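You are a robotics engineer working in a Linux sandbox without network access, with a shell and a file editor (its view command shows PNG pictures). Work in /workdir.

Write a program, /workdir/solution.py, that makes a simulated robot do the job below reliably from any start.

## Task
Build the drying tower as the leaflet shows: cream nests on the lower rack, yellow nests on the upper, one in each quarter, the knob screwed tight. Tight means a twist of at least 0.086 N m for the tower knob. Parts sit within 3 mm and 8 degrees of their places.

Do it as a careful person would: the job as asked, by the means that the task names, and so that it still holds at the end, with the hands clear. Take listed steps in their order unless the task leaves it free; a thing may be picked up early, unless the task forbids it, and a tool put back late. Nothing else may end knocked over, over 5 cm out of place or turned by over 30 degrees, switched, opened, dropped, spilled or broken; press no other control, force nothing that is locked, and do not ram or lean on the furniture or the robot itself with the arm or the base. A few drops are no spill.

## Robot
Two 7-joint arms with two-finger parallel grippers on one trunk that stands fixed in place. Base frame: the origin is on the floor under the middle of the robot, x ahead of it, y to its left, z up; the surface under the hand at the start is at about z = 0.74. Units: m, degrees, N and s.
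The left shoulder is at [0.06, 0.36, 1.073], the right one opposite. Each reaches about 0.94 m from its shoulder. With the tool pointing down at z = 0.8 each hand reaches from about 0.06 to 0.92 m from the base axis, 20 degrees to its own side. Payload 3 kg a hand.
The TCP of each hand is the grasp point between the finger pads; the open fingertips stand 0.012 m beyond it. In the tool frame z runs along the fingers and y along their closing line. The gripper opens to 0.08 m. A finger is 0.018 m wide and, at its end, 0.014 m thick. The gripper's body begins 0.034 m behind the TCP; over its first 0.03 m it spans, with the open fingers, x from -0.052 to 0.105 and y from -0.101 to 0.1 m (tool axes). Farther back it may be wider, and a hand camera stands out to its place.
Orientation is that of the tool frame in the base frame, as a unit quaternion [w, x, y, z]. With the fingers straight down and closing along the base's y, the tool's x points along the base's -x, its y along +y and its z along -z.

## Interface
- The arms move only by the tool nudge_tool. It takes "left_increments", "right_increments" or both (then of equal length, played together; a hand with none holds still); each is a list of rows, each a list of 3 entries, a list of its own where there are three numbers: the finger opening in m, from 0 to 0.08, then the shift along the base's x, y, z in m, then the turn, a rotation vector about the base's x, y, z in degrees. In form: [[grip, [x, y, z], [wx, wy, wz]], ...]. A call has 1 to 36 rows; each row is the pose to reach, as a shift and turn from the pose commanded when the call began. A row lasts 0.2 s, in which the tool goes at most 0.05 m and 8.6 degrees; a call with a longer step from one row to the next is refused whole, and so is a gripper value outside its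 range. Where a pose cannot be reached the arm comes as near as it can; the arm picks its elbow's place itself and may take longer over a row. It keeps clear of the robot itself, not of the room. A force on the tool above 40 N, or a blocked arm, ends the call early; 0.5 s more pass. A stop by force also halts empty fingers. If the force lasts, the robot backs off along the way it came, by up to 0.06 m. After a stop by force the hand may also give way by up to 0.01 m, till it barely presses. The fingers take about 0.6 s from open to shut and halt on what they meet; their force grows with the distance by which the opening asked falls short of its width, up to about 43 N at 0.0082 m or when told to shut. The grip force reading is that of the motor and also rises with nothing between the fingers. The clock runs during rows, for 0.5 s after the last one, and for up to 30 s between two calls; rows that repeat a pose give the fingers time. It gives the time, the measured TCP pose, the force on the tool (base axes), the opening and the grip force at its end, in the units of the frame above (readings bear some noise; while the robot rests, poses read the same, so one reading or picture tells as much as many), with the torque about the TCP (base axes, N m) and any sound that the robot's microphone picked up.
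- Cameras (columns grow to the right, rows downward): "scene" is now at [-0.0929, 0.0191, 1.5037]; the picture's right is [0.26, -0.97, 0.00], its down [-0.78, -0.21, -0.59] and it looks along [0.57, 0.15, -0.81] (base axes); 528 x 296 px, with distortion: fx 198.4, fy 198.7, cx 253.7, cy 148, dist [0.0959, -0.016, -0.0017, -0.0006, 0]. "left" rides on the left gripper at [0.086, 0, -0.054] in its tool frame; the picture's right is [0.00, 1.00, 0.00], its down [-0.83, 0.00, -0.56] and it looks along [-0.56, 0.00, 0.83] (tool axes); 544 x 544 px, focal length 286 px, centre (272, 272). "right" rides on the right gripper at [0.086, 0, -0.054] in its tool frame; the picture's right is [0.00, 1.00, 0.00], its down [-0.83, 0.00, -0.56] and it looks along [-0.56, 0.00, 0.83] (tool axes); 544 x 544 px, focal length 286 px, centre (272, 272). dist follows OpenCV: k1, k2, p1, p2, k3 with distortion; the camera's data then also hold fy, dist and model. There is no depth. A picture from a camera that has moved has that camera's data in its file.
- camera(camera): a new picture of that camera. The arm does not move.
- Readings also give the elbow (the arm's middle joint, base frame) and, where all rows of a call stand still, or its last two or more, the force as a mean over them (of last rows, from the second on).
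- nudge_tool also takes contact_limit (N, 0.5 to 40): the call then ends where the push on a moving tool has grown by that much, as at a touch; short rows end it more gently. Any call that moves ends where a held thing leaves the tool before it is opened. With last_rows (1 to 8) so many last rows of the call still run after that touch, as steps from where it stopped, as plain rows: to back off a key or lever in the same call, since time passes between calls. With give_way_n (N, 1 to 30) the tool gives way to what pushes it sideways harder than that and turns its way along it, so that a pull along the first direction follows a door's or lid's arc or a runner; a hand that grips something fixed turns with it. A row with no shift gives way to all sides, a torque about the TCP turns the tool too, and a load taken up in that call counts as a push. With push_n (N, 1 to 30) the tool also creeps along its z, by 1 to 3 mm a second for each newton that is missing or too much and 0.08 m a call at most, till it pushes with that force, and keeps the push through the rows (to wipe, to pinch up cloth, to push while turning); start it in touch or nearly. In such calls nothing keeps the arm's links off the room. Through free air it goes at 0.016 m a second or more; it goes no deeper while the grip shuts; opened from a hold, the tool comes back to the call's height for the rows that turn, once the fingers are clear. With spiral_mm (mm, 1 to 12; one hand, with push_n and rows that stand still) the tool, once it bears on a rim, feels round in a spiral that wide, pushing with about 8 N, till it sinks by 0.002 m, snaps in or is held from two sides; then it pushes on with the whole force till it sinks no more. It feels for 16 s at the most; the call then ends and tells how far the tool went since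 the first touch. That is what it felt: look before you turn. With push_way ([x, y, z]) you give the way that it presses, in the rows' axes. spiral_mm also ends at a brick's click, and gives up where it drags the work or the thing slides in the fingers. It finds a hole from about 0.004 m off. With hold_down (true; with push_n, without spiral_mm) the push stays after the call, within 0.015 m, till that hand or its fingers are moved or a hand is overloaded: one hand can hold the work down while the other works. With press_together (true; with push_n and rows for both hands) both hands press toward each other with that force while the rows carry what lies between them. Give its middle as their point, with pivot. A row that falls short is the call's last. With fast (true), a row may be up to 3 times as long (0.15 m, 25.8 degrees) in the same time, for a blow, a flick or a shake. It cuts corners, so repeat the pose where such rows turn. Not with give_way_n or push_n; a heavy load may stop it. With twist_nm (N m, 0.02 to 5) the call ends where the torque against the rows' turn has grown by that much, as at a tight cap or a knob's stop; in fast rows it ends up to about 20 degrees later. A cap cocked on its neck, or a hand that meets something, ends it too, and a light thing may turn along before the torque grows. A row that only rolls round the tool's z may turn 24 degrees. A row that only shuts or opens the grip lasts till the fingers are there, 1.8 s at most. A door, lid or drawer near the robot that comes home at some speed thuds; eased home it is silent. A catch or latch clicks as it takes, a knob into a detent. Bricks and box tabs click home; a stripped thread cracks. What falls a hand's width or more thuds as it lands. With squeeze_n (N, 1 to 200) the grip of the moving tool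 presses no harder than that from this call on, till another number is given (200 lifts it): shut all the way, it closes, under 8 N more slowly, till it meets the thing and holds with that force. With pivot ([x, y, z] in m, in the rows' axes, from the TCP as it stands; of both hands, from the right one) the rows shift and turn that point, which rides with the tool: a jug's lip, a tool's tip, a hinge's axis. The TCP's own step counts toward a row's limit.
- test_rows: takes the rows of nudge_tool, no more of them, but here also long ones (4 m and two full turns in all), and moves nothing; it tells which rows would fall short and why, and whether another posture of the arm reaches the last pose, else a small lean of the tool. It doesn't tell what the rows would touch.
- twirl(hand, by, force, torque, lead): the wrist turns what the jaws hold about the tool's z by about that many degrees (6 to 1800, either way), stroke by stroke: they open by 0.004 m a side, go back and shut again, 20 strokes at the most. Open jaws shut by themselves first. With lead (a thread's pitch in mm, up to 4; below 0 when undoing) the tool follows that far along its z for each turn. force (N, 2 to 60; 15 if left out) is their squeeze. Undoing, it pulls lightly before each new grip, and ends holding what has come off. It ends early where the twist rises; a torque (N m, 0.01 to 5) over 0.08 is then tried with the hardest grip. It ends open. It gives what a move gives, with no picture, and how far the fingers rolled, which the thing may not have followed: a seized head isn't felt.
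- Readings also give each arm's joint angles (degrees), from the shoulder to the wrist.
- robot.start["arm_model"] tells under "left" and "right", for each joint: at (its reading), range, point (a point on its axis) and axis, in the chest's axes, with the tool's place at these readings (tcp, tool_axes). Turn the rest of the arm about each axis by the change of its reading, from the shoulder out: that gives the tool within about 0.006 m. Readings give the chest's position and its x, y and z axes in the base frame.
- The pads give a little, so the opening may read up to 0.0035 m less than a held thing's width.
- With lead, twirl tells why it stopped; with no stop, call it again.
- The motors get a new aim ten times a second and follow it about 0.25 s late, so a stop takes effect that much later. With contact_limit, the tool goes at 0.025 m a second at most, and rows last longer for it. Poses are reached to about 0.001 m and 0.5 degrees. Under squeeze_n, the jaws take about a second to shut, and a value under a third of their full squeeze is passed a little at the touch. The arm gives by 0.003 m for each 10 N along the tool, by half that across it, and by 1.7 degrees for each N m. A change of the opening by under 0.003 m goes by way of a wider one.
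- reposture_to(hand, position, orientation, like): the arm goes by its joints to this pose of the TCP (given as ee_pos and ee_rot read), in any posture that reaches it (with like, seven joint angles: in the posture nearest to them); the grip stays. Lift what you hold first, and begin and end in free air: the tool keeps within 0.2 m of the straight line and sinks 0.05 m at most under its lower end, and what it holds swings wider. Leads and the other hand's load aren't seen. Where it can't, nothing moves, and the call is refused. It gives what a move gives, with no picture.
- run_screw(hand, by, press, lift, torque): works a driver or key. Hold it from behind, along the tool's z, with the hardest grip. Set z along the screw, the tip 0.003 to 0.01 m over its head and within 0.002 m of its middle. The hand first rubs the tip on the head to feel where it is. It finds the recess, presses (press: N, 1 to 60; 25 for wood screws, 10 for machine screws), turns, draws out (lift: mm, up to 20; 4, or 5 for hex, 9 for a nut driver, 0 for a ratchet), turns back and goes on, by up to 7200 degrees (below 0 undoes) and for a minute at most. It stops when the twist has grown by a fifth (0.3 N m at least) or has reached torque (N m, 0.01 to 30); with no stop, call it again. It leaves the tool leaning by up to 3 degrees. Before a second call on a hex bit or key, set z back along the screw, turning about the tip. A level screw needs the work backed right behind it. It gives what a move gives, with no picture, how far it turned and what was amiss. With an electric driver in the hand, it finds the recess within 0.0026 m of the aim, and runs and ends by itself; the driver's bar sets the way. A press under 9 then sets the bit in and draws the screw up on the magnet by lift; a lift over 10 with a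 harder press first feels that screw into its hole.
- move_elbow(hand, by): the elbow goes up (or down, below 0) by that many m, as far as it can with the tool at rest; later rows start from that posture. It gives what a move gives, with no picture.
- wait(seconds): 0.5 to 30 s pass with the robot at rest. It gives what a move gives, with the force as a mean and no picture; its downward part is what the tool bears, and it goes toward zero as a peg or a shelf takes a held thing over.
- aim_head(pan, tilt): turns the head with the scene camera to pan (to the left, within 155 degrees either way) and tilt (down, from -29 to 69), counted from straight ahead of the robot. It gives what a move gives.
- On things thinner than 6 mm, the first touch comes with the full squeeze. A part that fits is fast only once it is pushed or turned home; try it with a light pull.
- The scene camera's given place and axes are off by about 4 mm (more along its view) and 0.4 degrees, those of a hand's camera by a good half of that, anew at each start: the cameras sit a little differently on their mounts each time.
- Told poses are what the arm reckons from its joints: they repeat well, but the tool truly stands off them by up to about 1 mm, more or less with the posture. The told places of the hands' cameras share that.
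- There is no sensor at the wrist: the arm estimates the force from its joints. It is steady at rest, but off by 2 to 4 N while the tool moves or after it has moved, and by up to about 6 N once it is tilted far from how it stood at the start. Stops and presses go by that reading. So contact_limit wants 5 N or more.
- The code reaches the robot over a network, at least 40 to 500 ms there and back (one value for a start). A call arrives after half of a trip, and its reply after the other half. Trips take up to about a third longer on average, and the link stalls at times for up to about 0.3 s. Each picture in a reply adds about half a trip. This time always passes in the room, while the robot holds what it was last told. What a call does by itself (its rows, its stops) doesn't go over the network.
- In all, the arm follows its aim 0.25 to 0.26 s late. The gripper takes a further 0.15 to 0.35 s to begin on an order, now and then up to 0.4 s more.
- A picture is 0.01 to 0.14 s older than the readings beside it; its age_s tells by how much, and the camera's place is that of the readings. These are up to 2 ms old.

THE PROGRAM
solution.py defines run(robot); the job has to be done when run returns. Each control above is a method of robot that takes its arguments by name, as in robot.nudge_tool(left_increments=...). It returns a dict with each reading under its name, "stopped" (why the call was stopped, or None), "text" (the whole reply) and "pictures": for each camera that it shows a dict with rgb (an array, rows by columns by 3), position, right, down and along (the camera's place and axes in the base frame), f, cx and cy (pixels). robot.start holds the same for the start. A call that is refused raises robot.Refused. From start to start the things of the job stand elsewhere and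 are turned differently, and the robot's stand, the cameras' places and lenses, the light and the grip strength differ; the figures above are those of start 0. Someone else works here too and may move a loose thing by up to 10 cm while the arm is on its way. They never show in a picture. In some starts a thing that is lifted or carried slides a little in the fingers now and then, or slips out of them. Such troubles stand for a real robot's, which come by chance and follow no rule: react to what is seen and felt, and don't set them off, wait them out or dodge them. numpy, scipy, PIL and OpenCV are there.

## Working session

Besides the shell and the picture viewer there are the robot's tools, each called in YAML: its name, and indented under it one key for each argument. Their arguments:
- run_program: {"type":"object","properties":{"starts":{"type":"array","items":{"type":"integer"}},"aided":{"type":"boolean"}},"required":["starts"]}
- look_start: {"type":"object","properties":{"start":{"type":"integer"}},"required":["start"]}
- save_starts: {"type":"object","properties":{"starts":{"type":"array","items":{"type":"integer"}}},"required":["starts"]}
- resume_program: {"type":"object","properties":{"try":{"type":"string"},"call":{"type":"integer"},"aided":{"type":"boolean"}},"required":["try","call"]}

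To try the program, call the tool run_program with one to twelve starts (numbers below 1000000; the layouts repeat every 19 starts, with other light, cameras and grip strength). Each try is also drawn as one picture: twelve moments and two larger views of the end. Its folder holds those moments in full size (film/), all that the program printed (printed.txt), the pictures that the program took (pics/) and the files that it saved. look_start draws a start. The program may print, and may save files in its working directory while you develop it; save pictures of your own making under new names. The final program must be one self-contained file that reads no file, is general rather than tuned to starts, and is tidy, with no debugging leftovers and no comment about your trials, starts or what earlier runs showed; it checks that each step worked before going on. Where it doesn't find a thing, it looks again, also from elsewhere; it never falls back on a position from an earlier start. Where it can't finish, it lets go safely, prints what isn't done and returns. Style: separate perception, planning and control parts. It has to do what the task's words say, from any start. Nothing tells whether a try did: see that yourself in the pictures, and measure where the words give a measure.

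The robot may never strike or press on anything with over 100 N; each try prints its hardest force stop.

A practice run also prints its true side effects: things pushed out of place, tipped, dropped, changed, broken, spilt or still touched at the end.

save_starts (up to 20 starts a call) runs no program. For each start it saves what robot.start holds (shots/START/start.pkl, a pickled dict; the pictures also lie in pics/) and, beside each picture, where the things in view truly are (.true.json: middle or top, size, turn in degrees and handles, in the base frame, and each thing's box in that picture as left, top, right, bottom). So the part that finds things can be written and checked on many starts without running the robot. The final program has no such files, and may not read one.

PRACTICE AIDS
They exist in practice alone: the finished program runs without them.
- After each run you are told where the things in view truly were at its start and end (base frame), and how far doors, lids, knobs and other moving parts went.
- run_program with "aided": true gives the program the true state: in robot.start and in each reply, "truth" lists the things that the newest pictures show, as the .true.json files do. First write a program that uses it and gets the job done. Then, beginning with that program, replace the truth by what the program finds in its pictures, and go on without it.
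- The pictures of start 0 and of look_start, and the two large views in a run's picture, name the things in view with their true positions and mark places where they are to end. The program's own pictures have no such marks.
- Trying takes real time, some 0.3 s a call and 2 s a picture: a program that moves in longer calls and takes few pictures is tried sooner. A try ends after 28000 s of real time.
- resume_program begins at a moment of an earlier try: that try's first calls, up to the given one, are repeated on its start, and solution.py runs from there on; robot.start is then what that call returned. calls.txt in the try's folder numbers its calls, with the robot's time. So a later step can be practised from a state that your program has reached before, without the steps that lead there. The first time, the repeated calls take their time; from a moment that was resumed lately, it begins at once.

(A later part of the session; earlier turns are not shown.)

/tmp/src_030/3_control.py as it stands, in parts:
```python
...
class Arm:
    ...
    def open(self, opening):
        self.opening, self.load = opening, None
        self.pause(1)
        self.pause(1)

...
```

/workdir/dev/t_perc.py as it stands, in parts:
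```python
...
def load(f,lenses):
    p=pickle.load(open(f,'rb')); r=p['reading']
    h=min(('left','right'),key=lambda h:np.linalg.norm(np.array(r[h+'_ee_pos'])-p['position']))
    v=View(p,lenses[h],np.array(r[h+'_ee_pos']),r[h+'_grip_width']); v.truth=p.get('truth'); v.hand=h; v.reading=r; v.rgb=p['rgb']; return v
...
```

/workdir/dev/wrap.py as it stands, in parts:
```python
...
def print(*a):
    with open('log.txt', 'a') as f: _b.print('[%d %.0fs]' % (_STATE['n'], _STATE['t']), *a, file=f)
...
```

run_program:
  starts: [112,113,114,115,116,117,118,119,120,122,138,157]

```text
start 112: the program ran to its end; ended at 860 s after 362 calls; force stops 0; side effects: none; picture: runs/030_start112/film.png
truly, at the start (base frame, m): tower foot middle [0.727, 0.018, 0.796], turned 31.0 degrees; pink mesh rack middle [0.517, 0.352, 0.75], turned -85.0 degrees; cream steamed nest middle [0.472, 0.049, 0.748], turned 79.0 degrees; cream steamed nest middle [0.492, -0.097, 0.748], turned -127.0 degrees; cream steamed nest middle [0.638, -0.155, 0.748], turned -104.0 degrees; cream steamed nest middle [0.777, -0.132, 0.748], turned -1.0 degrees; pink mesh rack middle [0.727, 0.28, 0.75], turned -86.0 degrees; yellow steamed nest middle [0.577, 0.076, 0.748], turned -179.0 degrees; yellow steamed nest middle [0.712, -0.206, 0.748], turned -178.0 degrees; yellow steamed nest middle [0.466, -0.208, 0.748], turned 56.0 degrees; yellow steamed nest middle [0.803, -0.288, 0.748], turned 31.0 degrees; bamboo spacer middle [0.588, 0.017, 0.757], turned 152.0 degrees; tower knob middle [0.59, 0.177, 0.757], turned 131.0 degrees; slotted ribbon die middle [0.54, 0.53, 0.747], turned -60.0 degrees; ribbed sleeve middle [0.65, 0.53, 0.759], turned -90.0 degrees
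truly, at the end (base frame, m): tower foot middle [0.679, 0.0, 0.796], turned 22.0 degrees; pink mesh rack middle [0.68, 0.0, 0.828], turned -99.0 degrees; cream steamed nest middle [0.636, -0.03, 0.776], turned -161.0 degrees; cream steamed nest middle [0.649, 0.044, 0.776], turned -88.0 degrees; cream steamed nest middle [0.711, -0.043, 0.776], turned 164.0 degrees; pink mesh rack middle [0.679, 0.0, 0.774], turned -100.0 degrees; yellow steamed nest middle [0.711, -0.042, 0.83], turned 158.0 degrees; yellow steamed nest middle [0.649, 0.043, 0.83], turned 169.0 degrees; yellow steamed nest middle [0.722, 0.03, 0.83], turned 43.0 degrees; yellow steamed nest middle [0.638, -0.03, 0.83], turned 116.0 degrees; tower knob middle [0.679, 0.0, 0.855], turned 108.0 degrees; slotted ribbon die middle [0.54, 0.53, 0.747], turned -60.0 degrees; brass noodle die middle [0.5, 0.61, 0.747], turned -90.0 degrees; ribbed sleeve middle [0.65, 0.53, 0.759], turned -90.0 degrees; lock ring middle [0.5, 0.7, 0.748], turned -90.0 degrees
Moving a spacer aside.
Moving the foot to where both hands can work on it.
A cream nest lies 0.8 mm from its place.
A cream nest lies 1.1 mm from its place.
A cream nest lies 1.2 mm from its place.
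A cream nest lies 0.9 mm from its place.
Moving a yellow nest aside.
A yellow nest lies 2.8 mm from its place.
A yellow nest lies 1.3 mm from its place.
A yellow nest lies 1.0 mm from its place.
A yellow nest lies 0.4 mm from its place.
A yellow nest lies 0.8 mm from its place.
The tower is built and its knob is tight.

start 113: the program ran to its end; ended at 792 s after 332 calls; force stops 0; side effects: none; picture: runs/030_start113/film.png
truly, at the start (base frame, m): tower foot middle [0.544, 0.091, 0.796], turned -64.0 degrees; pink mesh rack middle [0.415, 0.404, 0.75], turned -89.0 degrees; cream steamed nest middle [0.369, 0.073, 0.748], turned 104.0 degrees; cream steamed nest middle [0.356, -0.194, 0.748], turned -144.0 degrees; cream steamed nest middle [0.389, -0.108, 0.748], turned 32.0 degrees; cream steamed nest middle [0.642, -0.096, 0.748], turned -107.0 degrees; pink mesh rack middle [0.653, 0.312, 0.75], turned 85.0 degrees; yellow steamed nest middle [0.695, 0.011, 0.748], turned -166.0 degrees; yellow steamed nest middle [0.489, -0.158, 0.748], turned 132.0 degrees; yellow steamed nest middle [0.524, -0.253, 0.748], turned -46.0 degrees; yellow steamed nest middle [0.661, -0.207, 0.748], turned 49.0 degrees; bamboo spacer middle [0.375, -0.024, 0.757], turned -114.0 degrees; tower knob middle [0.487, 0.276, 0.757], turned -97.0 degrees; ribbed sleeve middle [0.55, 0.58, 0.759], turned -90.0 degrees; slotted ribbon die middle [0.44, 0.58, 0.747], turned -60.0 degrees
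truly, at the end (base frame, m): pink mesh rack middle [0.538, 0.09, 0.828], turned -101.0 degrees; cream steamed nest middle [0.495, 0.062, 0.776], turned -23.0 degrees; pink mesh rack middle [0.538, 0.091, 0.774], turned 79.0 degrees; yellow steamed nest middle [0.494, 0.06, 0.83], turned -152.0 degrees; yellow steamed nest middle [0.508, 0.133, 0.83], turned 126.0 degrees; yellow steamed nest middle [0.567, 0.046, 0.83], turned -32.0 degrees; yellow steamed nest middle [0.581, 0.119, 0.83], turned 33.0 degrees; tower knob middle [0.538, 0.09, 0.855], turned -122.0 degrees; slotted ribbon die middle [0.44, 0.58, 0.747], turned -60.0 degrees; lid middle [0.638, -0.6, 0.888], turned -90.0 degrees; ribbed sleeve middle [0.55, 0.58, 0.759], turned -90.0 degrees; brass noodle die middle [0.4, 0.66, 0.747], turned -90.0 degrees; sample tin middle [0.638, -0.6, 0.84], turned -90.0 degrees; pipe barrel middle [0.62, 0.67, 0.792], turned -90.0 degrees; lock ring middle [0.4, 0.75, 0.748], turned -90.0 degrees
Moving a yellow nest aside.
Trouble: the cream nest is not where it was.
A cream nest lies 0.7 mm from its place.
A cream nest lies 0.3 mm from its place.
A cream nest lies 0.6 mm from its place.
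A cream nest lies 0.8 mm from its place.
A yellow nest lies 0.8 mm from its place.
A yellow nest lies 0.5 mm from its place.
A yellow nest lies 0.2 mm from its place.
A yellow nest lies 0.5 mm from its place.
The tower is built and its knob is tight.

start 114: the program ran to its end; ended at 1025 s after 402 calls; force stops 0; side effects: none; picture: runs/030_start114/film.png
truly, at the start (base frame, m): tower foot middle [0.574, 0.09, 0.796], turned -101.0 degrees; pink mesh rack middle [0.408, 0.353, 0.75], turned -90.0 degrees; cream steamed nest middle [0.369, -0.069, 0.748], turned 12.0 degrees; cream steamed nest middle [0.559, -0.09, 0.748], turned 50.0 degrees; cream steamed nest middle [0.437, 0.047, 0.748], turned -3.0 degrees; cream steamed nest middle [0.722, 0.038, 0.748], turned -102.0 degrees; pink mesh rack middle [0.642, 0.33, 0.75], turned -68.0 degrees; yellow steamed nest middle [0.471, -0.063, 0.748], turned -176.0 degrees; yellow steamed nest middle [0.371, -0.237, 0.748], turned 54.0 degrees; yellow steamed nest middle [0.636, -0.181, 0.748], turned -101.0 degrees; yellow steamed nest middle [0.795, -0.126, 0.748], turned 15.0 degrees; bamboo spacer middle [0.485, 0.209, 0.757], turned 74.0 degrees; tower knob middle [0.335, 0.094, 0.757], turned -47.0 degrees
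truly, at the end (base frame, m): tower foot middle [0.574, 0.089, 0.796], turned -101.0 degrees; pink mesh rack middle [0.574, 0.089, 0.828], turned -90.0 degrees; cream steamed nest middle [0.537, 0.126, 0.776], turned 65.0 degrees; cream steamed nest middle [0.538, 0.051, 0.776], turned -168.0 degrees; pink mesh rack middle [0.574, 0.089, 0.774], turned -90.0 degrees; yellow steamed nest middle [0.612, 0.127, 0.83], turned 179.0 degrees; yellow steamed nest middle [0.61, 0.053, 0.83], turned 69.0 degrees; yellow steamed nest middle [0.537, 0.127, 0.83], turned -101.0 degrees; yellow steamed nest middle [0.537, 0.053, 0.83], turned 147.0 degrees; tower knob middle [0.574, 0.089, 0.855], turned -66.0 degrees; slotted ribbon die middle [0.44, 0.58, 0.747], turned -60.0 degrees; lid middle [0.638, -0.6, 0.888], turned -90.0 degrees; ribbed sleeve middle [0.55, 0.58, 0.759], turned -90.0 degrees; brass noodle die middle [0.4, 0.66, 0.747], turned -90.0 degrees; sample tin middle [0.638, -0.6, 0.84], turned -90.0 degrees; pipe barrel middle [0.62, 0.67, 0.792], turned -90.0 degrees
Moving a cream nest aside.
A cream nest lies 1.5 mm from its place.
A cream nest lies 2.5 mm from its place.
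A cream nest lies 0.5 mm from its place.
Trouble: the cream nest is not where it was.
A cream nest lies 1.6 mm from its place.
A cream nest lies 0.3 mm from its place.
A cream nest lies 0.5 mm from its place.
A cream nest lies 0.7 mm from its place.
A yellow nest lies 1.8 mm from its place.
A yellow nest lies 1.2 mm from its place.
A yellow nest lies 0.9 mm from its place.
A yellow nest lies 0.3 mm from its place.
A yellow nest lies 2.5 mm from its place.
A yellow nest lies 0.3 mm from its place.
The tower is built and its knob is tight.

start 115: the program ran to its end; ended at 990 s after 457 calls; force stops 0; side effects: none; picture: runs/030_start115/film.png
truly, at the start (base frame, m): tower foot middle [0.474, 0.124, 0.796], turned -100.0 degrees; pink mesh rack middle [0.335, 0.395, 0.75], turned 100.0 degrees; cream steamed nest middle [0.374, -0.079, 0.748], turned 109.0 degrees; cream steamed nest middle [0.672, 0.142, 0.748], turned 85.0 degrees; cream steamed nest middle [0.357, -0.19, 0.748], turned -151.0 degrees; cream steamed nest middle [0.472, -0.188, 0.748], turned 34.0 degrees; pink mesh rack middle [0.569, 0.389, 0.75], turned -86.0 degrees; yellow steamed nest middle [0.561, -0.083, 0.748], turned 17.0 degrees; yellow steamed nest middle [0.328, 0.164, 0.748], turned 155.0 degrees; yellow steamed nest middle [0.646, 0.013, 0.748], turned -51.0 degrees; yellow steamed nest middle [0.692, -0.133, 0.748], turned 122.0 degrees; bamboo spacer middle [0.328, 0.024, 0.757], turned -100.0 degrees; tower knob middle [0.535, -0.003, 0.757], turned -150.0 degrees; slotted ribbon die middle [0.39, 0.63, 0.747], turned -60.0 degrees; ribbed sleeve middle [0.5, 0.63, 0.759], turned -90.0 degrees
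truly, at the end (base frame, m): tower foot middle [0.47, 0.121, 0.796], turned -104.0 degrees; pink mesh rack middle [0.47, 0.121, 0.828], turned 86.0 degrees; cream steamed nest middle [0.43, 0.086, 0.776], turned 180.0 degrees; pink mesh rack middle [0.47, 0.121, 0.774], turned -94.0 degrees; yellow steamed nest middle [0.505, 0.081, 0.83], turned 18.0 degrees; yellow steamed nest middle [0.431, 0.088, 0.83], turned 35.0 degrees; yellow steamed nest middle [0.511, 0.156, 0.83], turned -12.0 degrees; yellow steamed nest middle [0.435, 0.16, 0.83], turned 133.0 degrees; tower knob middle [0.47, 0.121, 0.855], turned 168.0 degrees; lid middle [0.588, -0.55, 0.888], turned -90.0 degrees; sample tin middle [0.588, -0.55, 0.84], turned -90.0 degrees; slotted ribbon die middle [0.39, 0.63, 0.747], turned -60.0 degrees; ribbed sleeve middle [0.5, 0.63, 0.759], turned -90.0 degrees; brass noodle die middle [0.35, 0.71, 0.747], turned -90.0 degrees; lid middle [0.808, -0.45, 1.067], turned -80.0 degrees; pipe barrel middle [0.57, 0.72, 0.792], turned -90.0 degrees
Moving a cream nest aside.
A cream nest lies 2.1 mm from its place.
A cream nest lies 0.9 mm from its place.
A cream nest lies 0.8 mm from its place.
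A cream nest lies 1.0 mm from its place.
A cream nest lies 0.5 mm from its place.
Moving a knob aside.
Bringing a rack nearer.
A yellow nest lies 2.2 mm from its place.
A yellow nest lies 0.9 mm from its place.
A yellow nest lies 1.0 mm from its place.
Trouble: the yellow nest slipped out of the fingers.
A yellow nest lies 0.9 mm from its place.
A yellow nest lies 1.1 mm from its place.
A yellow nest lies 1.1 mm from its place.
A yellow nest lies 2.1 mm from its place.
A yellow nest lies 0.9 mm from its place.
The tower is built and its knob is tight.

start 116: the program ran to its end; ended at 1421 s after 596 calls; force stops 0; side effects: none; picture: runs/030_start116/film.png
truly, at the start (base frame, m): tower foot middle [0.652, -0.061, 0.796], turned 154.0 degrees; pink mesh rack middle [0.444, 0.195, 0.75], turned -79.0 degrees; cream steamed nest middle [0.349, -0.223, 0.748], turned 168.0 degrees; cream steamed nest middle [0.353, -0.118, 0.748], turned -172.0 degrees; cream steamed nest middle [0.433, -0.368, 0.748], turned 160.0 degrees; cream steamed nest middle [0.631, -0.209, 0.748], turned 153.0 degrees; pink mesh rack middle [0.668, 0.262, 0.75], turned 1.0 degrees; yellow steamed nest middle [0.468, -0.271, 0.748], turned -29.0 degrees; yellow steamed nest middle [0.352, -0.303, 0.748], turned 69.0 degrees; yellow steamed nest middle [0.425, -0.119, 0.748], turned 86.0 degrees; yellow steamed nest middle [0.507, -0.172, 0.748], turned -42.0 degrees; bamboo spacer middle [0.606, 0.139, 0.757], turned 178.0 degrees; tower knob middle [0.461, -0.051, 0.757], turned -55.0 degrees; ribbed sleeve middle [0.55, 0.43, 0.759], turned -90.0 degrees; slotted ribbon die middle [0.44, 0.43, 0.747], turned -60.0 degrees; pipe barrel middle [0.62,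 0.52, 0.792], turned -90.0 degrees
truly, at the end (base frame, m): tower foot middle [0.654, -0.054, 0.796], turned 121.0 degrees; pink mesh rack middle [0.654, -0.055, 0.774], turned -124.0 degrees; cream steamed nest middle [0.665, -0.106, 0.776], turned 135.0 degrees; cream steamed nest middle [0.603, -0.065, 0.776], turned -131.0 degrees; pink mesh rack middle [0.654, -0.054, 0.828], turned -34.0 degrees; yellow steamed nest middle [0.705, -0.046, 0.83], turned -46.0 degrees; yellow steamed nest middle [0.603, -0.064, 0.83], turned -21.0 degrees; yellow steamed nest middle [0.643, -0.003, 0.83], turned 87.0 degrees; yellow steamed nest middle [0.664, -0.107, 0.83], turned 179.0 degrees; tower knob middle [0.654, -0.054, 0.855], turned -103.0 degrees; slotted ribbon die middle [0.44, 0.43, 0.747], turned -60.0 degrees; brass noodle die middle [0.4, 0.51, 0.747], turned -90.0 degrees; ribbed sleeve middle [0.55, 0.43, 0.759], turned -90.0 degrees; lock ring middle [0.4, 0.6, 0.748], turned -90.0 degrees; pipe barrel middle [0.62, 0.52, 0.792], turned -90.0 degrees; lid middle [0.638, -0.75, 0.888], turned -90.0 degrees
A cream nest lies 0.5 mm from its place.
A cream nest lies 1.8 mm from its place.
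A cream nest lies 0.2 mm from its place.
A cream nest lies 0.6 mm from its place.
Trouble: the cream nest slipped out of the fingers.
A cream nest lies 0.7 mm from its place.
A cream nest lies 0.4 mm from its place.
A cream nest lies 0.5 mm from its place.
Bringing a cream nest nearer.
A cream nest lies 1.4 mm from its place.
Trouble: the spacer is not seated.
Moving a spacer aside.
Trouble: the spacer slipped out of the fingers.
Moving a spacer aside.
A cream nest lies 0.5 mm from its place.
A cream nest lies 1.4 mm from its place.
A cream nest lies 1.7 mm from its place.
A cream nest lies 1.7 mm from its place.
A cream nest lies 0.4 mm from its place.
A yellow nest lies 3.2 mm from its place.
A yellow nest lies 1.9 mm from its place.
A yellow nest lies 2.0 mm from its place.
A yellow nest lies 1.5 mm from its place.
A yellow nest lies 0.5 mm from its place.
A yellow nest lies 1.7 mm from its place.
Bringing a yellow nest nearer.
A yellow nest lies 3.2 mm from its place.
A yellow nest lies 1.1 mm from its place.
The tower is built and its knob is tight.

start 117: the program ran to its end; ended at 987 s after 387 calls; force stops 0; side effects: none; picture: runs/030_start117/film.png
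truly, at the start (base frame, m): tower foot middle [0.567, -0.051, 0.796], turned -59.0 degrees; pink mesh rack middle [0.47, 0.324, 0.75], turned -91.0 degrees; cream steamed nest middle [0.494, -0.353, 0.748], turned 138.0 degrees; cream steamed nest middle [0.742, -0.122, 0.748], turned 9.0 degrees; cream steamed nest middle [0.568, -0.243, 0.748], turned 118.0 degrees; cream steamed nest middle [0.79, -0.259, 0.748], turned -17.0 degrees; pink mesh rack middle [0.688, 0.266, 0.75], turned -92.0 degrees; yellow steamed nest middle [0.648, -0.305, 0.748], turned 88.0 degrees; yellow steamed nest middle [0.398, -0.277, 0.748], turned -82.0 degrees; yellow steamed nest middle [0.419, -0.141, 0.748], turned 103.0 degrees; yellow steamed nest middle [0.752, 0.121, 0.748], turned -170.0 degrees; bamboo spacer middle [0.408, 0.123, 0.757], turned 31.0 degrees; tower knob middle [0.502, 0.148, 0.757], turned -6.0 degrees; slotted ribbon die middle [0.49, 0.48, 0.747], turned -60.0 degrees; ribbed sleeve middle [0.6, 0.48, 0.759], turned -90.0 degrees; brass noodle die middle [0.45, 0.56, 0.747], turned -90.0 degrees
truly, at the end (base frame, m): tower foot middle [0.564, -0.051, 0.796], turned -64.0 degrees; pink mesh rack middle [0.565, -0.052, 0.828], turned -94.0 degrees; cream steamed nest middle [0.6, -0.091, 0.776], turned 160.0 degrees; cream steamed nest middle [0.531, -0.013, 0.776], turned 149.0 degrees; cream steamed nest middle [0.526, -0.085, 0.776], turned 143.0 degrees; pink mesh rack middle [0.565, -0.051, 0.774], turned -94.0 degrees; yellow steamed nest middle [0.53, -0.012, 0.83], turned 78.0 degrees; yellow steamed nest middle [0.6, -0.092, 0.83], turned -91.0 degrees; yellow steamed nest middle [0.604, -0.018, 0.83], turned 114.0 degrees; yellow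 steamed nest middle [0.525, -0.087, 0.83], turned 71.0 degrees; tower knob middle [0.564, -0.051, 0.855], turned -25.0 degrees; slotted ribbon die middle [0.49, 0.48, 0.747], turned -60.0 degrees; brass noodle die middle [0.45, 0.56, 0.747], turned -90.0 degrees; ribbed sleeve middle [0.6, 0.48, 0.759], turned -90.0 degrees; lock ring middle [0.45, 0.65, 0.748], turned -90.0 degrees; pipe barrel middle [0.67, 0.57, 0.792], turned -90.0 degrees
A cream nest lies 2.7 mm from its place.
A cream nest lies 0.5 mm from its place.
A cream nest lies 0.4 mm from its place.
A cream nest lies 0.4 mm from its place.
A cream nest lies 1.7 mm from its place.
A cream nest lies 0.8 mm from its place.
Trouble: the spacer is not where it was.
A cream nest lies 0.4 mm from its place.
A cream nest lies 0.5 mm from its place.
A cream nest lies 0.3 mm from its place.
A cream nest lies 1.0 mm from its place.
A yellow nest lies 0.2 mm from its place.
A yellow nest lies 0.4 mm from its place.
A yellow nest lies 0.7 mm from its place.
A yellow nest lies 1.3 mm from its place.
The tower is built and its knob is tight.

start 118: the program ran to its end; ended at 1033 s after 418 calls; force stops 0; side effects: none; picture: runs/030_start118/film.png
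truly, at the start (base frame, m): tower foot middle [0.652, 0.087, 0.796], turned -60.0 degrees; pink mesh rack middle [0.421, 0.39, 0.75], turned -95.0 degrees; cream steamed nest middle [0.393, -0.087, 0.748], turned 61.0 degrees; cream steamed nest middle [0.479, 0.025, 0.748], turned -165.0 degrees; cream steamed nest middle [0.497, 0.101, 0.748], turned 90.0 degrees; cream steamed nest middle [0.566, -0.099, 0.748], turned -80.0 degrees; pink mesh rack middle [0.633, 0.355, 0.75], turned -72.0 degrees; yellow steamed nest middle [0.553, -0.185, 0.748], turned -111.0 degrees; yellow steamed nest middle [0.344, -0.192, 0.748], turned 132.0 degrees; yellow steamed nest middle [0.659, -0.135, 0.748], turned 27.0 degrees; yellow steamed nest middle [0.621, -0.269, 0.748], turned -32.0 degrees; bamboo spacer middle [0.392, 0.08, 0.757], turned 79.0 degrees; tower knob middle [0.334, 0.112, 0.757], turned 107.0 degrees; slotted ribbon die middle [0.44, 0.58, 0.747], turned -60.0 degrees; ribbed sleeve middle [0.55, 0.58, 0.759], turned -90.0 degrees; lid middle [0.638, -0.6, 0.888], turned -90.0 degrees
truly, at the end (base frame, m): tower foot middle [0.62, 0.088, 0.796], turned -56.0 degrees; pink mesh rack middle [0.62, 0.088, 0.828], turned -86.0 degrees; cream steamed nest middle [0.585, 0.048, 0.776], turned 18.0 degrees; cream steamed nest middle [0.58, 0.123, 0.776], turned -61.0 degrees; pink mesh rack middle [0.62, 0.088, 0.774], turned -86.0 degrees; yellow steamed nest middle [0.66, 0.054, 0.83], turned -111.0 degrees; yellow steamed nest middle [0.586, 0.048, 0.83], turned 130.0 degrees; yellow steamed nest middle [0.579, 0.122, 0.83], turned 16.0 degrees; yellow steamed nest middle [0.654, 0.127, 0.83], turned 17.0 degrees; tower knob middle [0.62, 0.088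, 0.855], turned 91.0 degrees; slotted ribbon die middle [0.44, 0.58, 0.747], turned -60.0 degrees; lid middle [0.638, -0.6, 0.888], turned -90.0 degrees; ribbed sleeve middle [0.55, 0.58, 0.759], turned -90.0 degrees; sample tin middle [0.638, -0.6, 0.84], turned -90.0 degrees; brass noodle die middle [0.4, 0.66, 0.747], turned -90.0 degrees; pipe barrel middle [0.62, 0.67, 0.792], turned -90.0 degrees
Moving a cream nest aside.
Trouble: the cream nest is not where it was.
Moving the foot to where both hands can work on it.
A cream nest lies 0.8 mm from its place.
A cream nest lies 0.8 mm from its place.
Trouble: the cream nest slipped out of the fingers.
A cream nest lies 0.8 mm from its place.
A cream nest lies 0.8 mm from its place.
A cream nest lies 0.4 mm from its place.
A cream nest lies 0.7 mm from its place.
A yellow nest lies 1.2 mm from its place.
A yellow nest lies 0.7 mm from its place.
A yellow nest lies 0.6 mm from its place.
Trouble: the yellow nest slipped out of the fingers.
A yellow nest lies 0.6 mm from its place.
A yellow nest lies 1.4 mm from its place.
A yellow nest lies 0.6 mm from its place.
A yellow nest lies 0.0 mm from its place.
The tower is built and its knob is tight.

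start 119: the program ran to its end; ended at 3513 s after 1548 calls; force stops 0; side effects: none; picture: runs/030_start119/film.png
truly, at the start (base frame, m): tower foot middle [0.789, 0.085, 0.796], turned 158.0 degrees; pink mesh rack middle [0.538, 0.293, 0.75], turned 111.0 degrees; cream steamed nest middle [0.516, -0.069, 0.748], turned -159.0 degrees; cream steamed nest middle [0.718, -0.074, 0.748], turned -64.0 degrees; cream steamed nest middle [0.511, -0.288, 0.748], turned -122.0 degrees; cream steamed nest middle [0.772, -0.264, 0.748], turned -19.0 degrees; pink mesh rack middle [0.792, 0.34, 0.75], turned -80.0 degrees; yellow steamed nest middle [0.594, -0.155, 0.748], turned -161.0 degrees; yellow steamed nest middle [0.82, -0.149, 0.748], turned -175.0 degrees; yellow steamed nest middle [0.677, -0.186, 0.748], turned -112.0 degrees; yellow steamed nest middle [0.652, 0.037, 0.748], turned 0.0 degrees; bamboo spacer middle [0.628, 0.1, 0.757], turned 155.0 degrees; tower knob middle [0.545, 0.072, 0.757], turned -90.0 degrees; slotted ribbon die middle [0.59, 0.53, 0.747], turned -60.0 degrees; ribbed sleeve middle [0.7, 0.53, 0.759], turned -90.0 degrees
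truly, at the end (base frame, m): tower foot middle [0.661, 0.041, 0.796], turned 158.0 degrees; pink mesh rack middle [0.66, 0.041, 0.774], turned 90.0 degrees; cream steamed nest middle [0.623, 0.078, 0.776], turned -95.0 degrees; cream steamed nest middle [0.621, 0.004, 0.776], turned 41.0 degrees; cream steamed nest middle [0.697, 0.004, 0.776], turned -39.0 degrees; pink mesh rack middle [0.661, 0.041, 0.828], turned -90.0 degrees; yellow steamed nest middle [0.623, 0.004, 0.83], turned -147.0 degrees; yellow steamed nest middle [0.698, 0.079, 0.83], turned -149.0 degrees; yellow steamed nest middle [0.697, 0.004, 0.83], turned -119.0 degrees; yellow steamed nest middle [0.624, 0.078, 0.83], turned -12.0 degrees; tower knob middle [0.586, 0.162, 0.757], turned -34.0 degrees; slotted ribbon die middle [0.59, 0.53, 0.747], turned -60.0 degrees; brass noodle die middle [0.55, 0.61, 0.747], turned -90.0 degrees; lock ring middle [0.55, 0.7, 0.748], turned -90.0 degrees; ribbed sleeve middle [0.7, 0.53, 0.759], turned -90.0 degrees
lace.
A yellow nest lies 1.5 mm from its place.
A yellow nest lies 1.1 mm from its place.
Trouble: no knob can be taken and put on.
A yellow nest lies 0.5 mm from its place.
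A yellow nest lies 1.1 mm from its place.
A yellow nest lies 1.5 mm from its place.
A yellow nest lies 1.1 mm from its place.
Trouble: no knob can be taken and put on.
A yellow nest lies 0.5 mm from its place.
A yellow nest lies 1.2 mm from its place.
A yellow nest lies 1.5 mm from its place.
A yellow nest lies 1.2 mm from its place.
Trouble: no knob can be taken and put on.
A yellow nest lies 0.5 mm from its place.
A yellow nest lies 1.1 mm from its place.
A yellow nest lies 1.3 mm from its place.
A yellow nest lies 1.5 mm from its place.
Trouble: no knob can be taken and put on.
A yellow nest lies 0.5 mm from its place.
A yellow nest lies 1.3 mm from its place.
A yellow nest lies 1.6 mm from its place.
A yellow nest lies 1.1 mm from its place.
Trouble: no knob can be taken and put on.
A yellow nest lies 0.5 mm from its place.
A yellow nest lies 1.3 mm from its place.
A yellow nest lies 1.7 mm from its place.
A yellow nest lies 1.1 mm from its place.
Trouble: no knob can be taken and put on.
A yellow nest lies 0.6 mm from its place.
A yellow nest lies 1.2 mm from its place.
A yellow nest lies 1.7 mm from its place.
A yellow nest lies 1.1 mm from its place.
A yellow nest lies 0.7 mm from its place.
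Trouble: no knob can be taken and put on.
A yellow nest lies 0.6 mm from its place.
A yellow nest lies 0.3 mm from its place.
A yellow nest lies 1.2 mm from its place.
A yellow nest lies 1.2 mm from its place.
Trouble: no knob can be taken and put on.
A yellow nest lies 0.4 mm from its place.
A yellow nest lies 0.2 mm from its place.
A yellow nest lies 1.2 mm from its place.
A yellow nest lies 1.1 mm from its place.
Trouble: no knob can be taken and put on.
A yellow nest lies 0.5 mm from its place.
A yellow nest lies 1.2 mm from its place.
A yellow nest lies 0.3 mm from its place.
A yellow nest lies 1.2 mm from its place.
Trouble: no knob can be taken and put on.
A yellow nest lies 0.6 mm from its place.
A yellow nest lies 1.2 mm from its place.
A yellow nest lies 0.4 mm from its place.
A yellow nest lies 1.1 mm from its place.
Trouble: no knob can be taken and put on.
A yellow nest lies 0.6 mm from its place.
A yellow nest lies 1.1 mm from its place.
A yellow nest lies 0.4 mm from its place.
A yellow nest lies 1.0 mm from its place.
Trouble: no knob can be taken and put on.
Not done: knob.

start 120: the program ran to its end; ended at 829 s after 354 calls; force stops 0; side effects: none; picture: runs/030_start120/film.png
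truly, at the start (base frame, m): tower foot middle [0.679, -0.023, 0.796], turned 88.0 degrees; pink mesh rack middle [0.525, 0.304, 0.75], turned -84.0 degrees; cream steamed nest middle [0.455, -0.1, 0.748], turned 88.0 degrees; cream steamed nest middle [0.611, -0.299, 0.748], turned -102.0 degrees; cream steamed nest middle [0.519, -0.231, 0.748], turned -106.0 degrees; cream steamed nest middle [0.532, 0.103, 0.748], turned -4.0 degrees; pink mesh rack middle [0.738, 0.271, 0.75], turned -73.0 degrees; yellow steamed nest middle [0.781, -0.22, 0.748], turned -22.0 degrees; yellow steamed nest middle [0.436, -0.244, 0.748], turned -40.0 degrees; yellow steamed nest middle [0.802, -0.001, 0.748], turned -124.0 degrees; yellow steamed nest middle [0.814, -0.11, 0.748], turned -105.0 degrees; bamboo spacer middle [0.615, -0.147, 0.757], turned -177.0 degrees; tower knob middle [0.43, 0.025, 0.757], turned -27.0 degrees; ribbed sleeve middle [0.65, 0.53, 0.759], turned -90.0 degrees; slotted ribbon die middle [0.54, 0.53, 0.747], turned -60.0 degrees; pipe barrel middle [0.72, 0.62, 0.792], turned -90.0 degrees
truly, at the end (base frame, m): tower foot middle [0.679, -0.025, 0.796], turned 88.0 degrees; pink mesh rack middle [0.679, -0.025, 0.774], turned -90.0 degrees; cream steamed nest middle [0.641, 0.012, 0.776], turned 93.0 degrees; cream steamed nest middle [0.641, -0.063, 0.776], turned -140.0 degrees; cream steamed nest middle [0.717, -0.063, 0.776], turned -151.0 degrees; pink mesh rack middle [0.679, -0.025, 0.828], turned 0.0 degrees; yellow steamed nest middle [0.641, 0.013, 0.83], turned -57.0 degrees; yellow steamed nest middle [0.716, -0.062, 0.83], turned -35.0 degrees; yellow steamed nest middle [0.643, -0.062, 0.83], turned -8.0 degrees; yellow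 steamed nest middle [0.717, 0.013, 0.83], turned -50.0 degrees; tower knob middle [0.679, -0.025, 0.855], turned -47.0 degrees; slotted ribbon die middle [0.54, 0.53, 0.747], turned -60.0 degrees; brass noodle die middle [0.5, 0.61, 0.747], turned -90.0 degrees; ribbed sleeve middle [0.65, 0.53, 0.759], turned -90.0 degrees; lock ring middle [0.5, 0.7, 0.748], turned -90.0 degrees
Moving a yellow nest aside.
Moving a yellow nest aside.
Trouble: the rack slipped out of the fingers.
A cream nest lies 0.9 mm from its place.
A cream nest lies 0.8 mm from its place.
A cream nest lies 0.7 mm from its place.
A cream nest lies 0.6 mm from its place.
A yellow nest lies 1.6 mm from its place.
A yellow nest lies 1.4 mm from its place.
A yellow nest lies 1.2 mm from its place.
A yellow nest lies 1.0 mm from its place.
The tower is built and its knob is tight.

start 122: the program ran to its end; ended at 935 s after 374 calls; force stops 0; side effects: none; picture: runs/030_start122/film.png
truly, at the start (base frame, m): tower foot middle [0.63, 0.0, 0.796], turned -112.0 degrees; pink mesh rack middle [0.58, 0.251, 0.75], turned -86.0 degrees; cream steamed nest middle [0.485, -0.141, 0.748], turned -21.0 degrees; cream steamed nest middle [0.631, -0.361, 0.748], turned -119.0 degrees; cream steamed nest middle [0.712, -0.258, 0.748], turned -91.0 degrees; cream steamed nest middle [0.774, -0.028, 0.748], turned 15.0 degrees; pink mesh rack middle [0.793, 0.205, 0.75], turned 5.0 degrees; yellow steamed nest middle [0.647, -0.161, 0.748], turned 168.0 degrees; yellow steamed nest middle [0.529, -0.242, 0.748], turned 177.0 degrees; yellow steamed nest middle [0.783, -0.196, 0.748], turned 84.0 degrees; yellow steamed nest middle [0.905, -0.299, 0.748], turned 74.0 degrees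; bamboo spacer middle [0.488, -0.057, 0.757], turned 37.0 degrees; tower knob middle [0.636, -0.276, 0.757], turned -138.0 degrees; slotted ribbon die middle [0.59, 0.48, 0.747], turned -60.0 degrees; ribbed sleeve middle [0.7, 0.48, 0.759], turned -90.0 degrees
truly, at the end (base frame, m): tower foot middle [0.63, -0.001, 0.796], turned -112.0 degrees; pink mesh rack middle [0.63, -0.001, 0.774], turned -90.0 degrees; cream steamed nest middle [0.593, -0.039, 0.776], turned 166.0 degrees; cream steamed nest middle [0.667, -0.037, 0.776], turned -106.0 degrees; cream steamed nest middle [0.594, 0.036, 0.776], turned -120.0 degrees; pink mesh rack middle [0.63, -0.001, 0.828], turned 0.0 degrees; yellow steamed nest middle [0.669, -0.038, 0.83], turned 53.0 degrees; yellow steamed nest middle [0.594, 0.036, 0.83], turned -167.0 degrees; yellow steamed nest middle [0.667, 0.036, 0.83], turned 109.0 degrees; yellow steamed nest middle [0.594, -0.039, 0.83], turned 9.0 degrees; tower knob middle [0.63, -0.001, 0.855], turned -161.0 degrees; brass noodle die middle [0.55, 0.56, 0.747], turned -90.0 degrees; slotted ribbon die middle [0.59, 0.48, 0.747], turned -60.0 degrees; lock ring middle [0.55, 0.65, 0.748], turned -90.0 degrees; ribbed sleeve middle [0.7, 0.48, 0.759], turned -90.0 degrees
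Moving a cream nest aside.
A cream nest lies 0.5 mm from its place.
A cream nest lies 0.3 mm from its place.
A cream nest lies 0.7 mm from its place.
A cream nest lies 1.3 mm from its place.
A yellow nest lies 2.0 mm from its place.
A yellow nest lies 0.6 mm from its place.
A yellow nest lies 0.9 mm from its place.
A yellow nest lies 0.9 mm from its place.
Bringing a yellow nest nearer.
A yellow nest lies 2.0 mm from its place.
A yellow nest lies 0.5 mm from its place.
The tower is built and its knob is tight.

start 138: the program ran to its end; ended at 923 s after 398 calls; force stops 0; side effects: none; picture: runs/030_start138/film.png
truly, at the start (base frame, m): tower foot middle [0.789, 0.085, 0.796], turned 158.0 degrees; pink mesh rack middle [0.538, 0.293, 0.75], turned 111.0 degrees; cream steamed nest middle [0.516, -0.069, 0.748], turned -159.0 degrees; cream steamed nest middle [0.718, -0.074, 0.748], turned -64.0 degrees; cream steamed nest middle [0.511, -0.288, 0.748], turned -122.0 degrees; cream steamed nest middle [0.772, -0.264, 0.748], turned -19.0 degrees; pink mesh rack middle [0.792, 0.34, 0.75], turned -80.0 degrees; yellow steamed nest middle [0.594, -0.155, 0.748], turned -161.0 degrees; yellow steamed nest middle [0.82, -0.149, 0.748], turned -175.0 degrees; yellow steamed nest middle [0.677, -0.186, 0.748], turned -112.0 degrees; yellow steamed nest middle [0.652, 0.037, 0.748], turned 0.0 degrees; bamboo spacer middle [0.628, 0.1, 0.757], turned 155.0 degrees; tower knob middle [0.545, 0.072, 0.757], turned -90.0 degrees; slotted ribbon die middle [0.59, 0.53, 0.747], turned -60.0 degrees
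truly, at the end (base frame, m): tower foot middle [0.68, 0.009, 0.796], turned 146.0 degrees; pink mesh rack middle [0.679, 0.009, 0.774], turned 78.0 degrees; cream steamed nest middle [0.708, -0.036, 0.776], turned 124.0 degrees; cream steamed nest middle [0.634, -0.019, 0.776], turned 29.0 degrees; cream steamed nest middle [0.65, 0.053, 0.776], turned -24.0 degrees; pink mesh rack middle [0.679, 0.008, 0.828], turned -102.0 degrees; yellow steamed nest middle [0.724, 0.036, 0.83], turned -159.0 degrees; yellow steamed nest middle [0.635, -0.02, 0.83], turned -52.0 degrees; yellow steamed nest middle [0.651, 0.053, 0.83], turned -109.0 degrees; yellow steamed nest middle [0.708, -0.036, 0.83], turned -88.0 degrees; tower knob middle [0.68, 0.009, 0.855], turned -116.0 degrees; slotted ribbon die middle [0.59, 0.53, 0.747], turned -60.0 degrees; brass noodle die middle [0.55, 0.61, 0.747], turned -90.0 degrees; lock ring middle [0.55, 0.7, 0.748], turned -90.0 degrees; ribbed sleeve middle [0.7, 0.53, 0.759], turned -90.0 degrees
Moving a yellow nest aside.
Moving a spacer aside.
Trouble: the spacer slipped out of the fingers.
Moving a cream nest aside.
Moving the foot to where both hands can work on it.
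A cream nest lies 0.7 mm from its place.
A cream nest lies 0.2 mm from its place.
A cream nest lies 1.1 mm from its place.
A cream nest lies 0.4 mm from its place.
A yellow nest lies 0.8 mm from its place.
A yellow nest lies 0.6 mm from its place.
A yellow nest lies 0.2 mm from its place.
Bringing a yellow nest nearer.
A yellow nest lies 1.1 mm from its place.
The tower is built and its knob is tight.

start 157: the program ran to its end; ended at 914 s after 415 calls; force stops 0; side effects: none; picture: runs/030_start157/film.png
truly, at the start (base frame, m): tower foot middle [0.789, 0.085, 0.796], turned 158.0 degrees; pink mesh rack middle [0.538, 0.293, 0.75], turned 111.0 degrees; cream steamed nest middle [0.516, -0.069, 0.748], turned -159.0 degrees; cream steamed nest middle [0.718, -0.074, 0.748], turned -64.0 degrees; cream steamed nest middle [0.511, -0.288, 0.748], turned -122.0 degrees; cream steamed nest middle [0.772, -0.264, 0.748], turned -19.0 degrees; pink mesh rack middle [0.792, 0.34, 0.75], turned -80.0 degrees; yellow steamed nest middle [0.594, -0.155, 0.748], turned -161.0 degrees; yellow steamed nest middle [0.82, -0.149, 0.748], turned -175.0 degrees; yellow steamed nest middle [0.677, -0.186, 0.748], turned -112.0 degrees; yellow steamed nest middle [0.652, 0.037, 0.748], turned 0.0 degrees; bamboo spacer middle [0.628, 0.1, 0.757], turned 155.0 degrees; tower knob middle [0.545, 0.072, 0.757], turned -90.0 degrees; slotted ribbon die middle [0.59, 0.53, 0.747], turned -60.0 degrees
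truly, at the end (base frame, m): tower foot middle [0.66, 0.039, 0.796], turned 160.0 degrees; pink mesh rack middle [0.66, 0.04, 0.774], turned 91.0 degrees; cream steamed nest middle [0.624, 0.077, 0.776], turned -92.0 degrees; cream steamed nest middle [0.625, 0.002, 0.776], turned 43.0 degrees; cream steamed nest middle [0.699, 0.004, 0.776], turned 8.0 degrees; pink mesh rack middle [0.661, 0.039, 0.828], turned -89.0 degrees; yellow steamed nest middle [0.624, 0.001, 0.83], turned -145.0 degrees; yellow steamed nest middle [0.697, 0.077, 0.83], turned -139.0 degrees; yellow steamed nest middle [0.699, 0.003, 0.83], turned -117.0 degrees; yellow steamed nest middle [0.623, 0.077, 0.83], turned -8.0 degrees; tower knob middle [0.66, 0.039, 0.855], turned -148.0 degrees; slotted ribbon die middle [0.59, 0.53, 0.747], turned -60.0 degrees; brass noodle die middle [0.55, 0.61, 0.747], turned -90.0 degrees; lock ring middle [0.55, 0.7, 0.748], turned -90.0 degrees; ribbed sleeve middle [0.7, 0.53, 0.759], turned -90.0 degrees
Moving a yellow nest aside.
Moving a spacer aside.
Trouble: the spacer is not where it was.
Moving the foot to where both hands can work on it.
A cream nest lies 1.7 mm from its place.
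A cream nest lies 1.7 mm from its place.
A cream nest lies 1.5 mm from its place.
A cream nest lies 1.2 mm from its place.
Moving a knob aside.
A yellow nest lies 2.1 mm from its place.
A yellow nest lies 0.7 mm from its place.
A yellow nest lies 0.3 mm from its place.
A yellow nest lies 2.4 mm from its place.
A yellow nest lies 1.3 mm from its place.
Bringing a yellow nest nearer.
A yellow nest lies 0.4 mm from its place.
The tower is built and its knob is tight.
```

```bash
cd /workdir; head -40 runs/030_start119/printed.txt; echo; cat runs/030_start116/printed.txt | sed -n 9,22p
```

```text
Moving a yellow nest aside.
Moving a spacer aside.
Trouble: the spacer slipped out of the fingers.
Moving a spacer aside.
Moving the foot to where both hands can work on it.
A cream nest lies 2.8 mm from its place.
A cream nest lies 2.0 mm from its place.
A cream nest lies 0.8 mm from its place.
Trouble: the cream nest slipped out of the fingers.
A cream nest lies 0.8 mm from its place.
A cream nest lies 2.1 mm from its place.
A cream nest lies 0.5 mm from its place.
A cream nest lies 1.4 mm from its place.
A cream nest lies 1.0 mm from its place.
Moving a knob aside.
A yellow nest lies 3.9 mm from its place.
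A yellow nest lies 1.2 mm from its place.
A yellow nest lies 0.5 mm from its place.
A yellow nest lies 1.4 mm from its place.
Bringing a yellow nest nearer.
A yellow nest lies 1.1 mm from its place.
Trouble: the knob slipped out of the fingers.
A yellow nest lies 0.5 mm from its place.
A yellow nest lies 1.1 mm from its place.
A yellow nest lies 1.2 mm from its place.
A yellow nest lies 1.5 mm from its place.
Trouble: no knob can be taken and put on.
A yellow nest lies 0.5 mm from its place.
A yellow nest lies 1.2 mm from its place.
A yellow nest lies 1.6 mm from its place.
A yellow nest lies 1.0 mm from its place.
Trouble: no knob can be taken and put on.
A yellow nest lies 0.5 mm from its place.
A yellow nest lies 1.2 mm from its place.
A yellow nest lies 1.6 mm from its place.
A yellow nest lies 1.0 mm from its place.
Trouble: no knob can be taken and put on.
A yellow nest lies 0.5 mm from its place.
A yellow nest lies 1.1 mm from its place.
A yellow nest lies 1.1 mm from its place.

Bringing a cream nest nearer.
A cream nest lies 1.4 mm from its place.
Trouble: the spacer is not seated.
Moving a spacer aside.
Trouble: the spacer slipped out of the fingers.
Moving a spacer aside.
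A cream nest lies 0.5 mm from its place.
A cream nest lies 1.4 mm from its place.
A cream nest lies 1.7 mm from its place.
A cream nest lies 1.7 mm from its place.
A cream nest lies 0.4 mm from its place.
A yellow nest lies 3.2 mm from its place.
A yellow nest lies 1.9 mm from its place.
A yellow nest lies 2.0 mm from its place.
```

View /workdir/runs/030_start119/film.png

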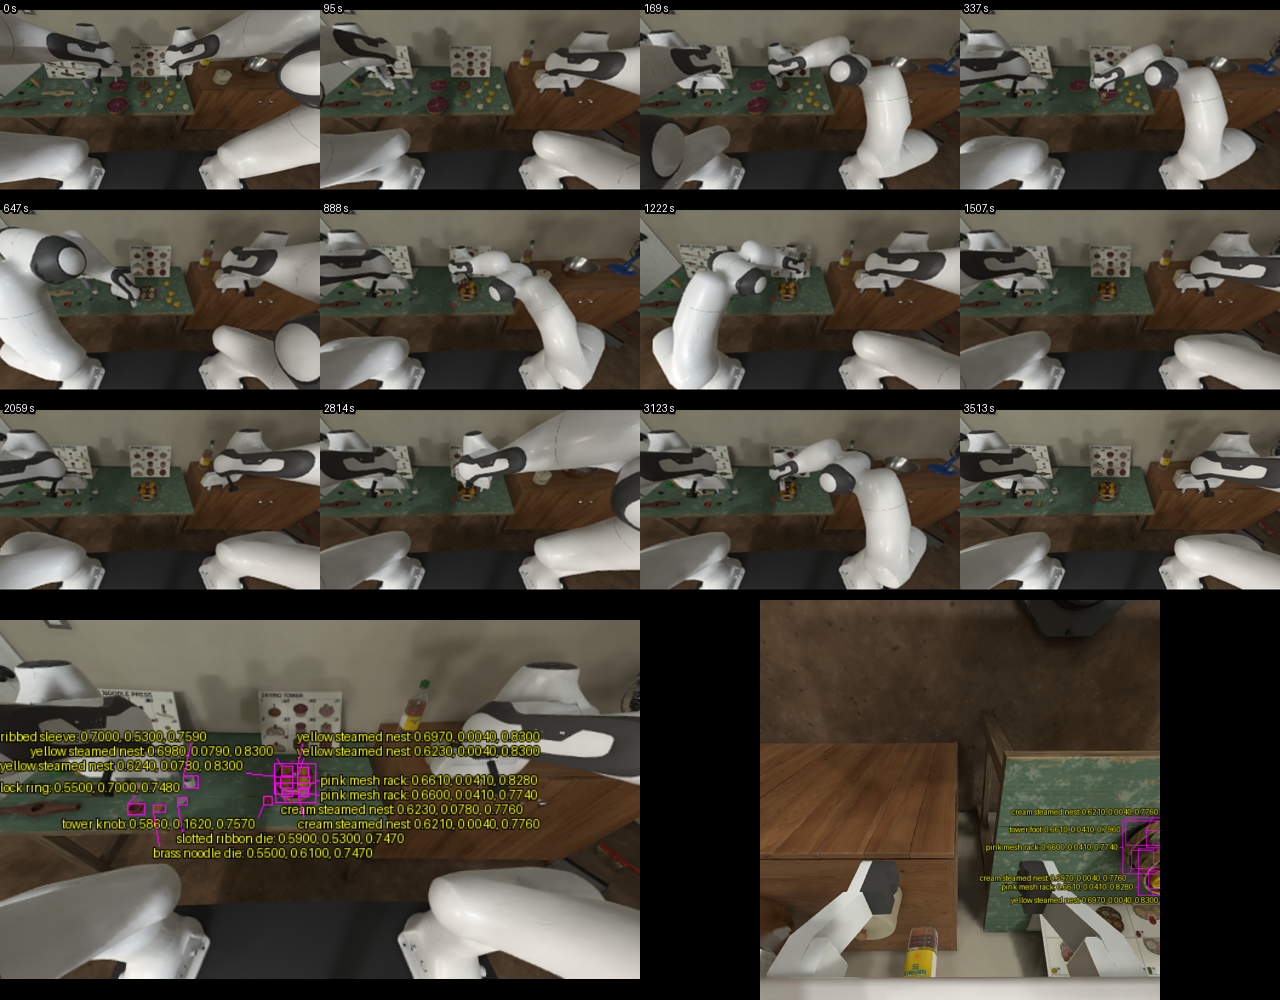

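```bash
cd /workdir && export OMP_NUM_THREADS=1 OPENBLAS_NUM_THREADS=1; python3 - <<'EOF'
import json,glob,os
fs=sorted(glob.glob('runs/030_start119/pics/*.json'),key=lambda f:int(os.path.basename(f).split('_')[0]))
out=[]
for f in fs:
    j=json.load(open(f)); p=j['position']; n=os.path.basename(f)[:-5]
    if int(n.split('_')[0])<50 or 470<int(n.split('_')[0])<680: out.append(f"{n[:-3] if 'left' in n else n[:-4]}({p[0]:.2f},{p[1]:.2f},{p[2]:.3f})")
print(len(fs),' '.join(out))
EOF
```

```text
433 000_l(0.40,0.28,1.113) 000_s(-0.08,-0.00,1.511) 000_r(0.44,-0.15,1.096) 004_l(0.29,0.30,1.134) 006_l(0.57,0.30,1.134) 010_r(0.29,-0.14,1.134) 013_r(0.57,-0.14,1.135) 015_r(0.59,-0.06,0.964) 018_r(0.55,-0.17,0.965) 020_r(0.66,-0.22,0.965) 026_r(0.71,-0.12,0.965) 033_l(0.62,0.47,0.964) 036_l(0.52,0.52,0.965) 038_l(0.57,0.63,0.964) 044_l(0.68,0.58,0.964) 478_l(0.71,0.01,0.948) 482_l(0.63,0.09,0.947) 488_r(0.59,-0.28,0.860) 491_r(0.59,-0.28,0.810) 496_r(0.68,0.02,0.939) 504_r(0.71,0.07,0.947) 506_r(0.63,-0.01,0.947) 508_r(0.74,-0.21,0.842) 511_r(0.74,-0.21,0.792) 516_r(0.72,-0.25,0.842) 521_r(0.72,-0.25,0.844) 523_r(0.70,-0.22,0.860) 526_r(0.70,-0.23,0.810) 532_r(0.63,0.02,0.938) 540_r(0.69,-0.01,0.947) 542_r(0.61,0.07,0.947) 546_l(0.50,0.24,0.870) 549_l(0.50,0.24,0.821) 559_l(0.29,0.30,1.135) 562_l(0.57,0.30,1.134) 567_r(0.29,-0.14,1.134) 569_r(0.57,-0.14,1.134) 572_r(0.60,0.08,0.875) 574_r(0.66,0.13,0.876) 580_l(0.63,0.09,0.948) 583_l(0.71,0.01,0.948) 587_l(0.61,0.07,0.947) 589_l(0.69,-0.01,0.948) 591_l(0.61,0.01,0.947) 593_l(0.69,0.09,0.947) 598_r(0.71,0.07,0.947) 600_r(0.63,-0.01,0.946) 606_l(0.29,0.30,1.134) 608_l(0.57,0.30,1.135) 611_r(0.29,-0.14,1.134) 613_r(0.57,-0.14,1.135) 616_r(0.60,0.08,0.876) 618_r(0.66,0.13,0.875) 624_l(0.63,0.09,0.947) 626_l(0.71,0.01,0.947) 631_l(0.69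,0.09,0.947) 633_l(0.61,0.01,0.947) 638_r(0.71,0.07,0.948) 640_r(0.63,-0.01,0.947) 646_l(0.61,0.07,0.947) 648_l(0.69,-0.01,0.947) 654_l(0.29,0.30,1.134) 657_l(0.58,0.30,1.135) 660_r(0.29,-0.14,1.135) 662_r(0.57,-0.14,1.134) 665_r(0.60,0.08,0.875) 667_r(0.66,0.13,0.875) 673_l(0.63,0.09,0.948) 675_l(0.71,0.01,0.946) 679_l(0.69,0.09,0.947)
```

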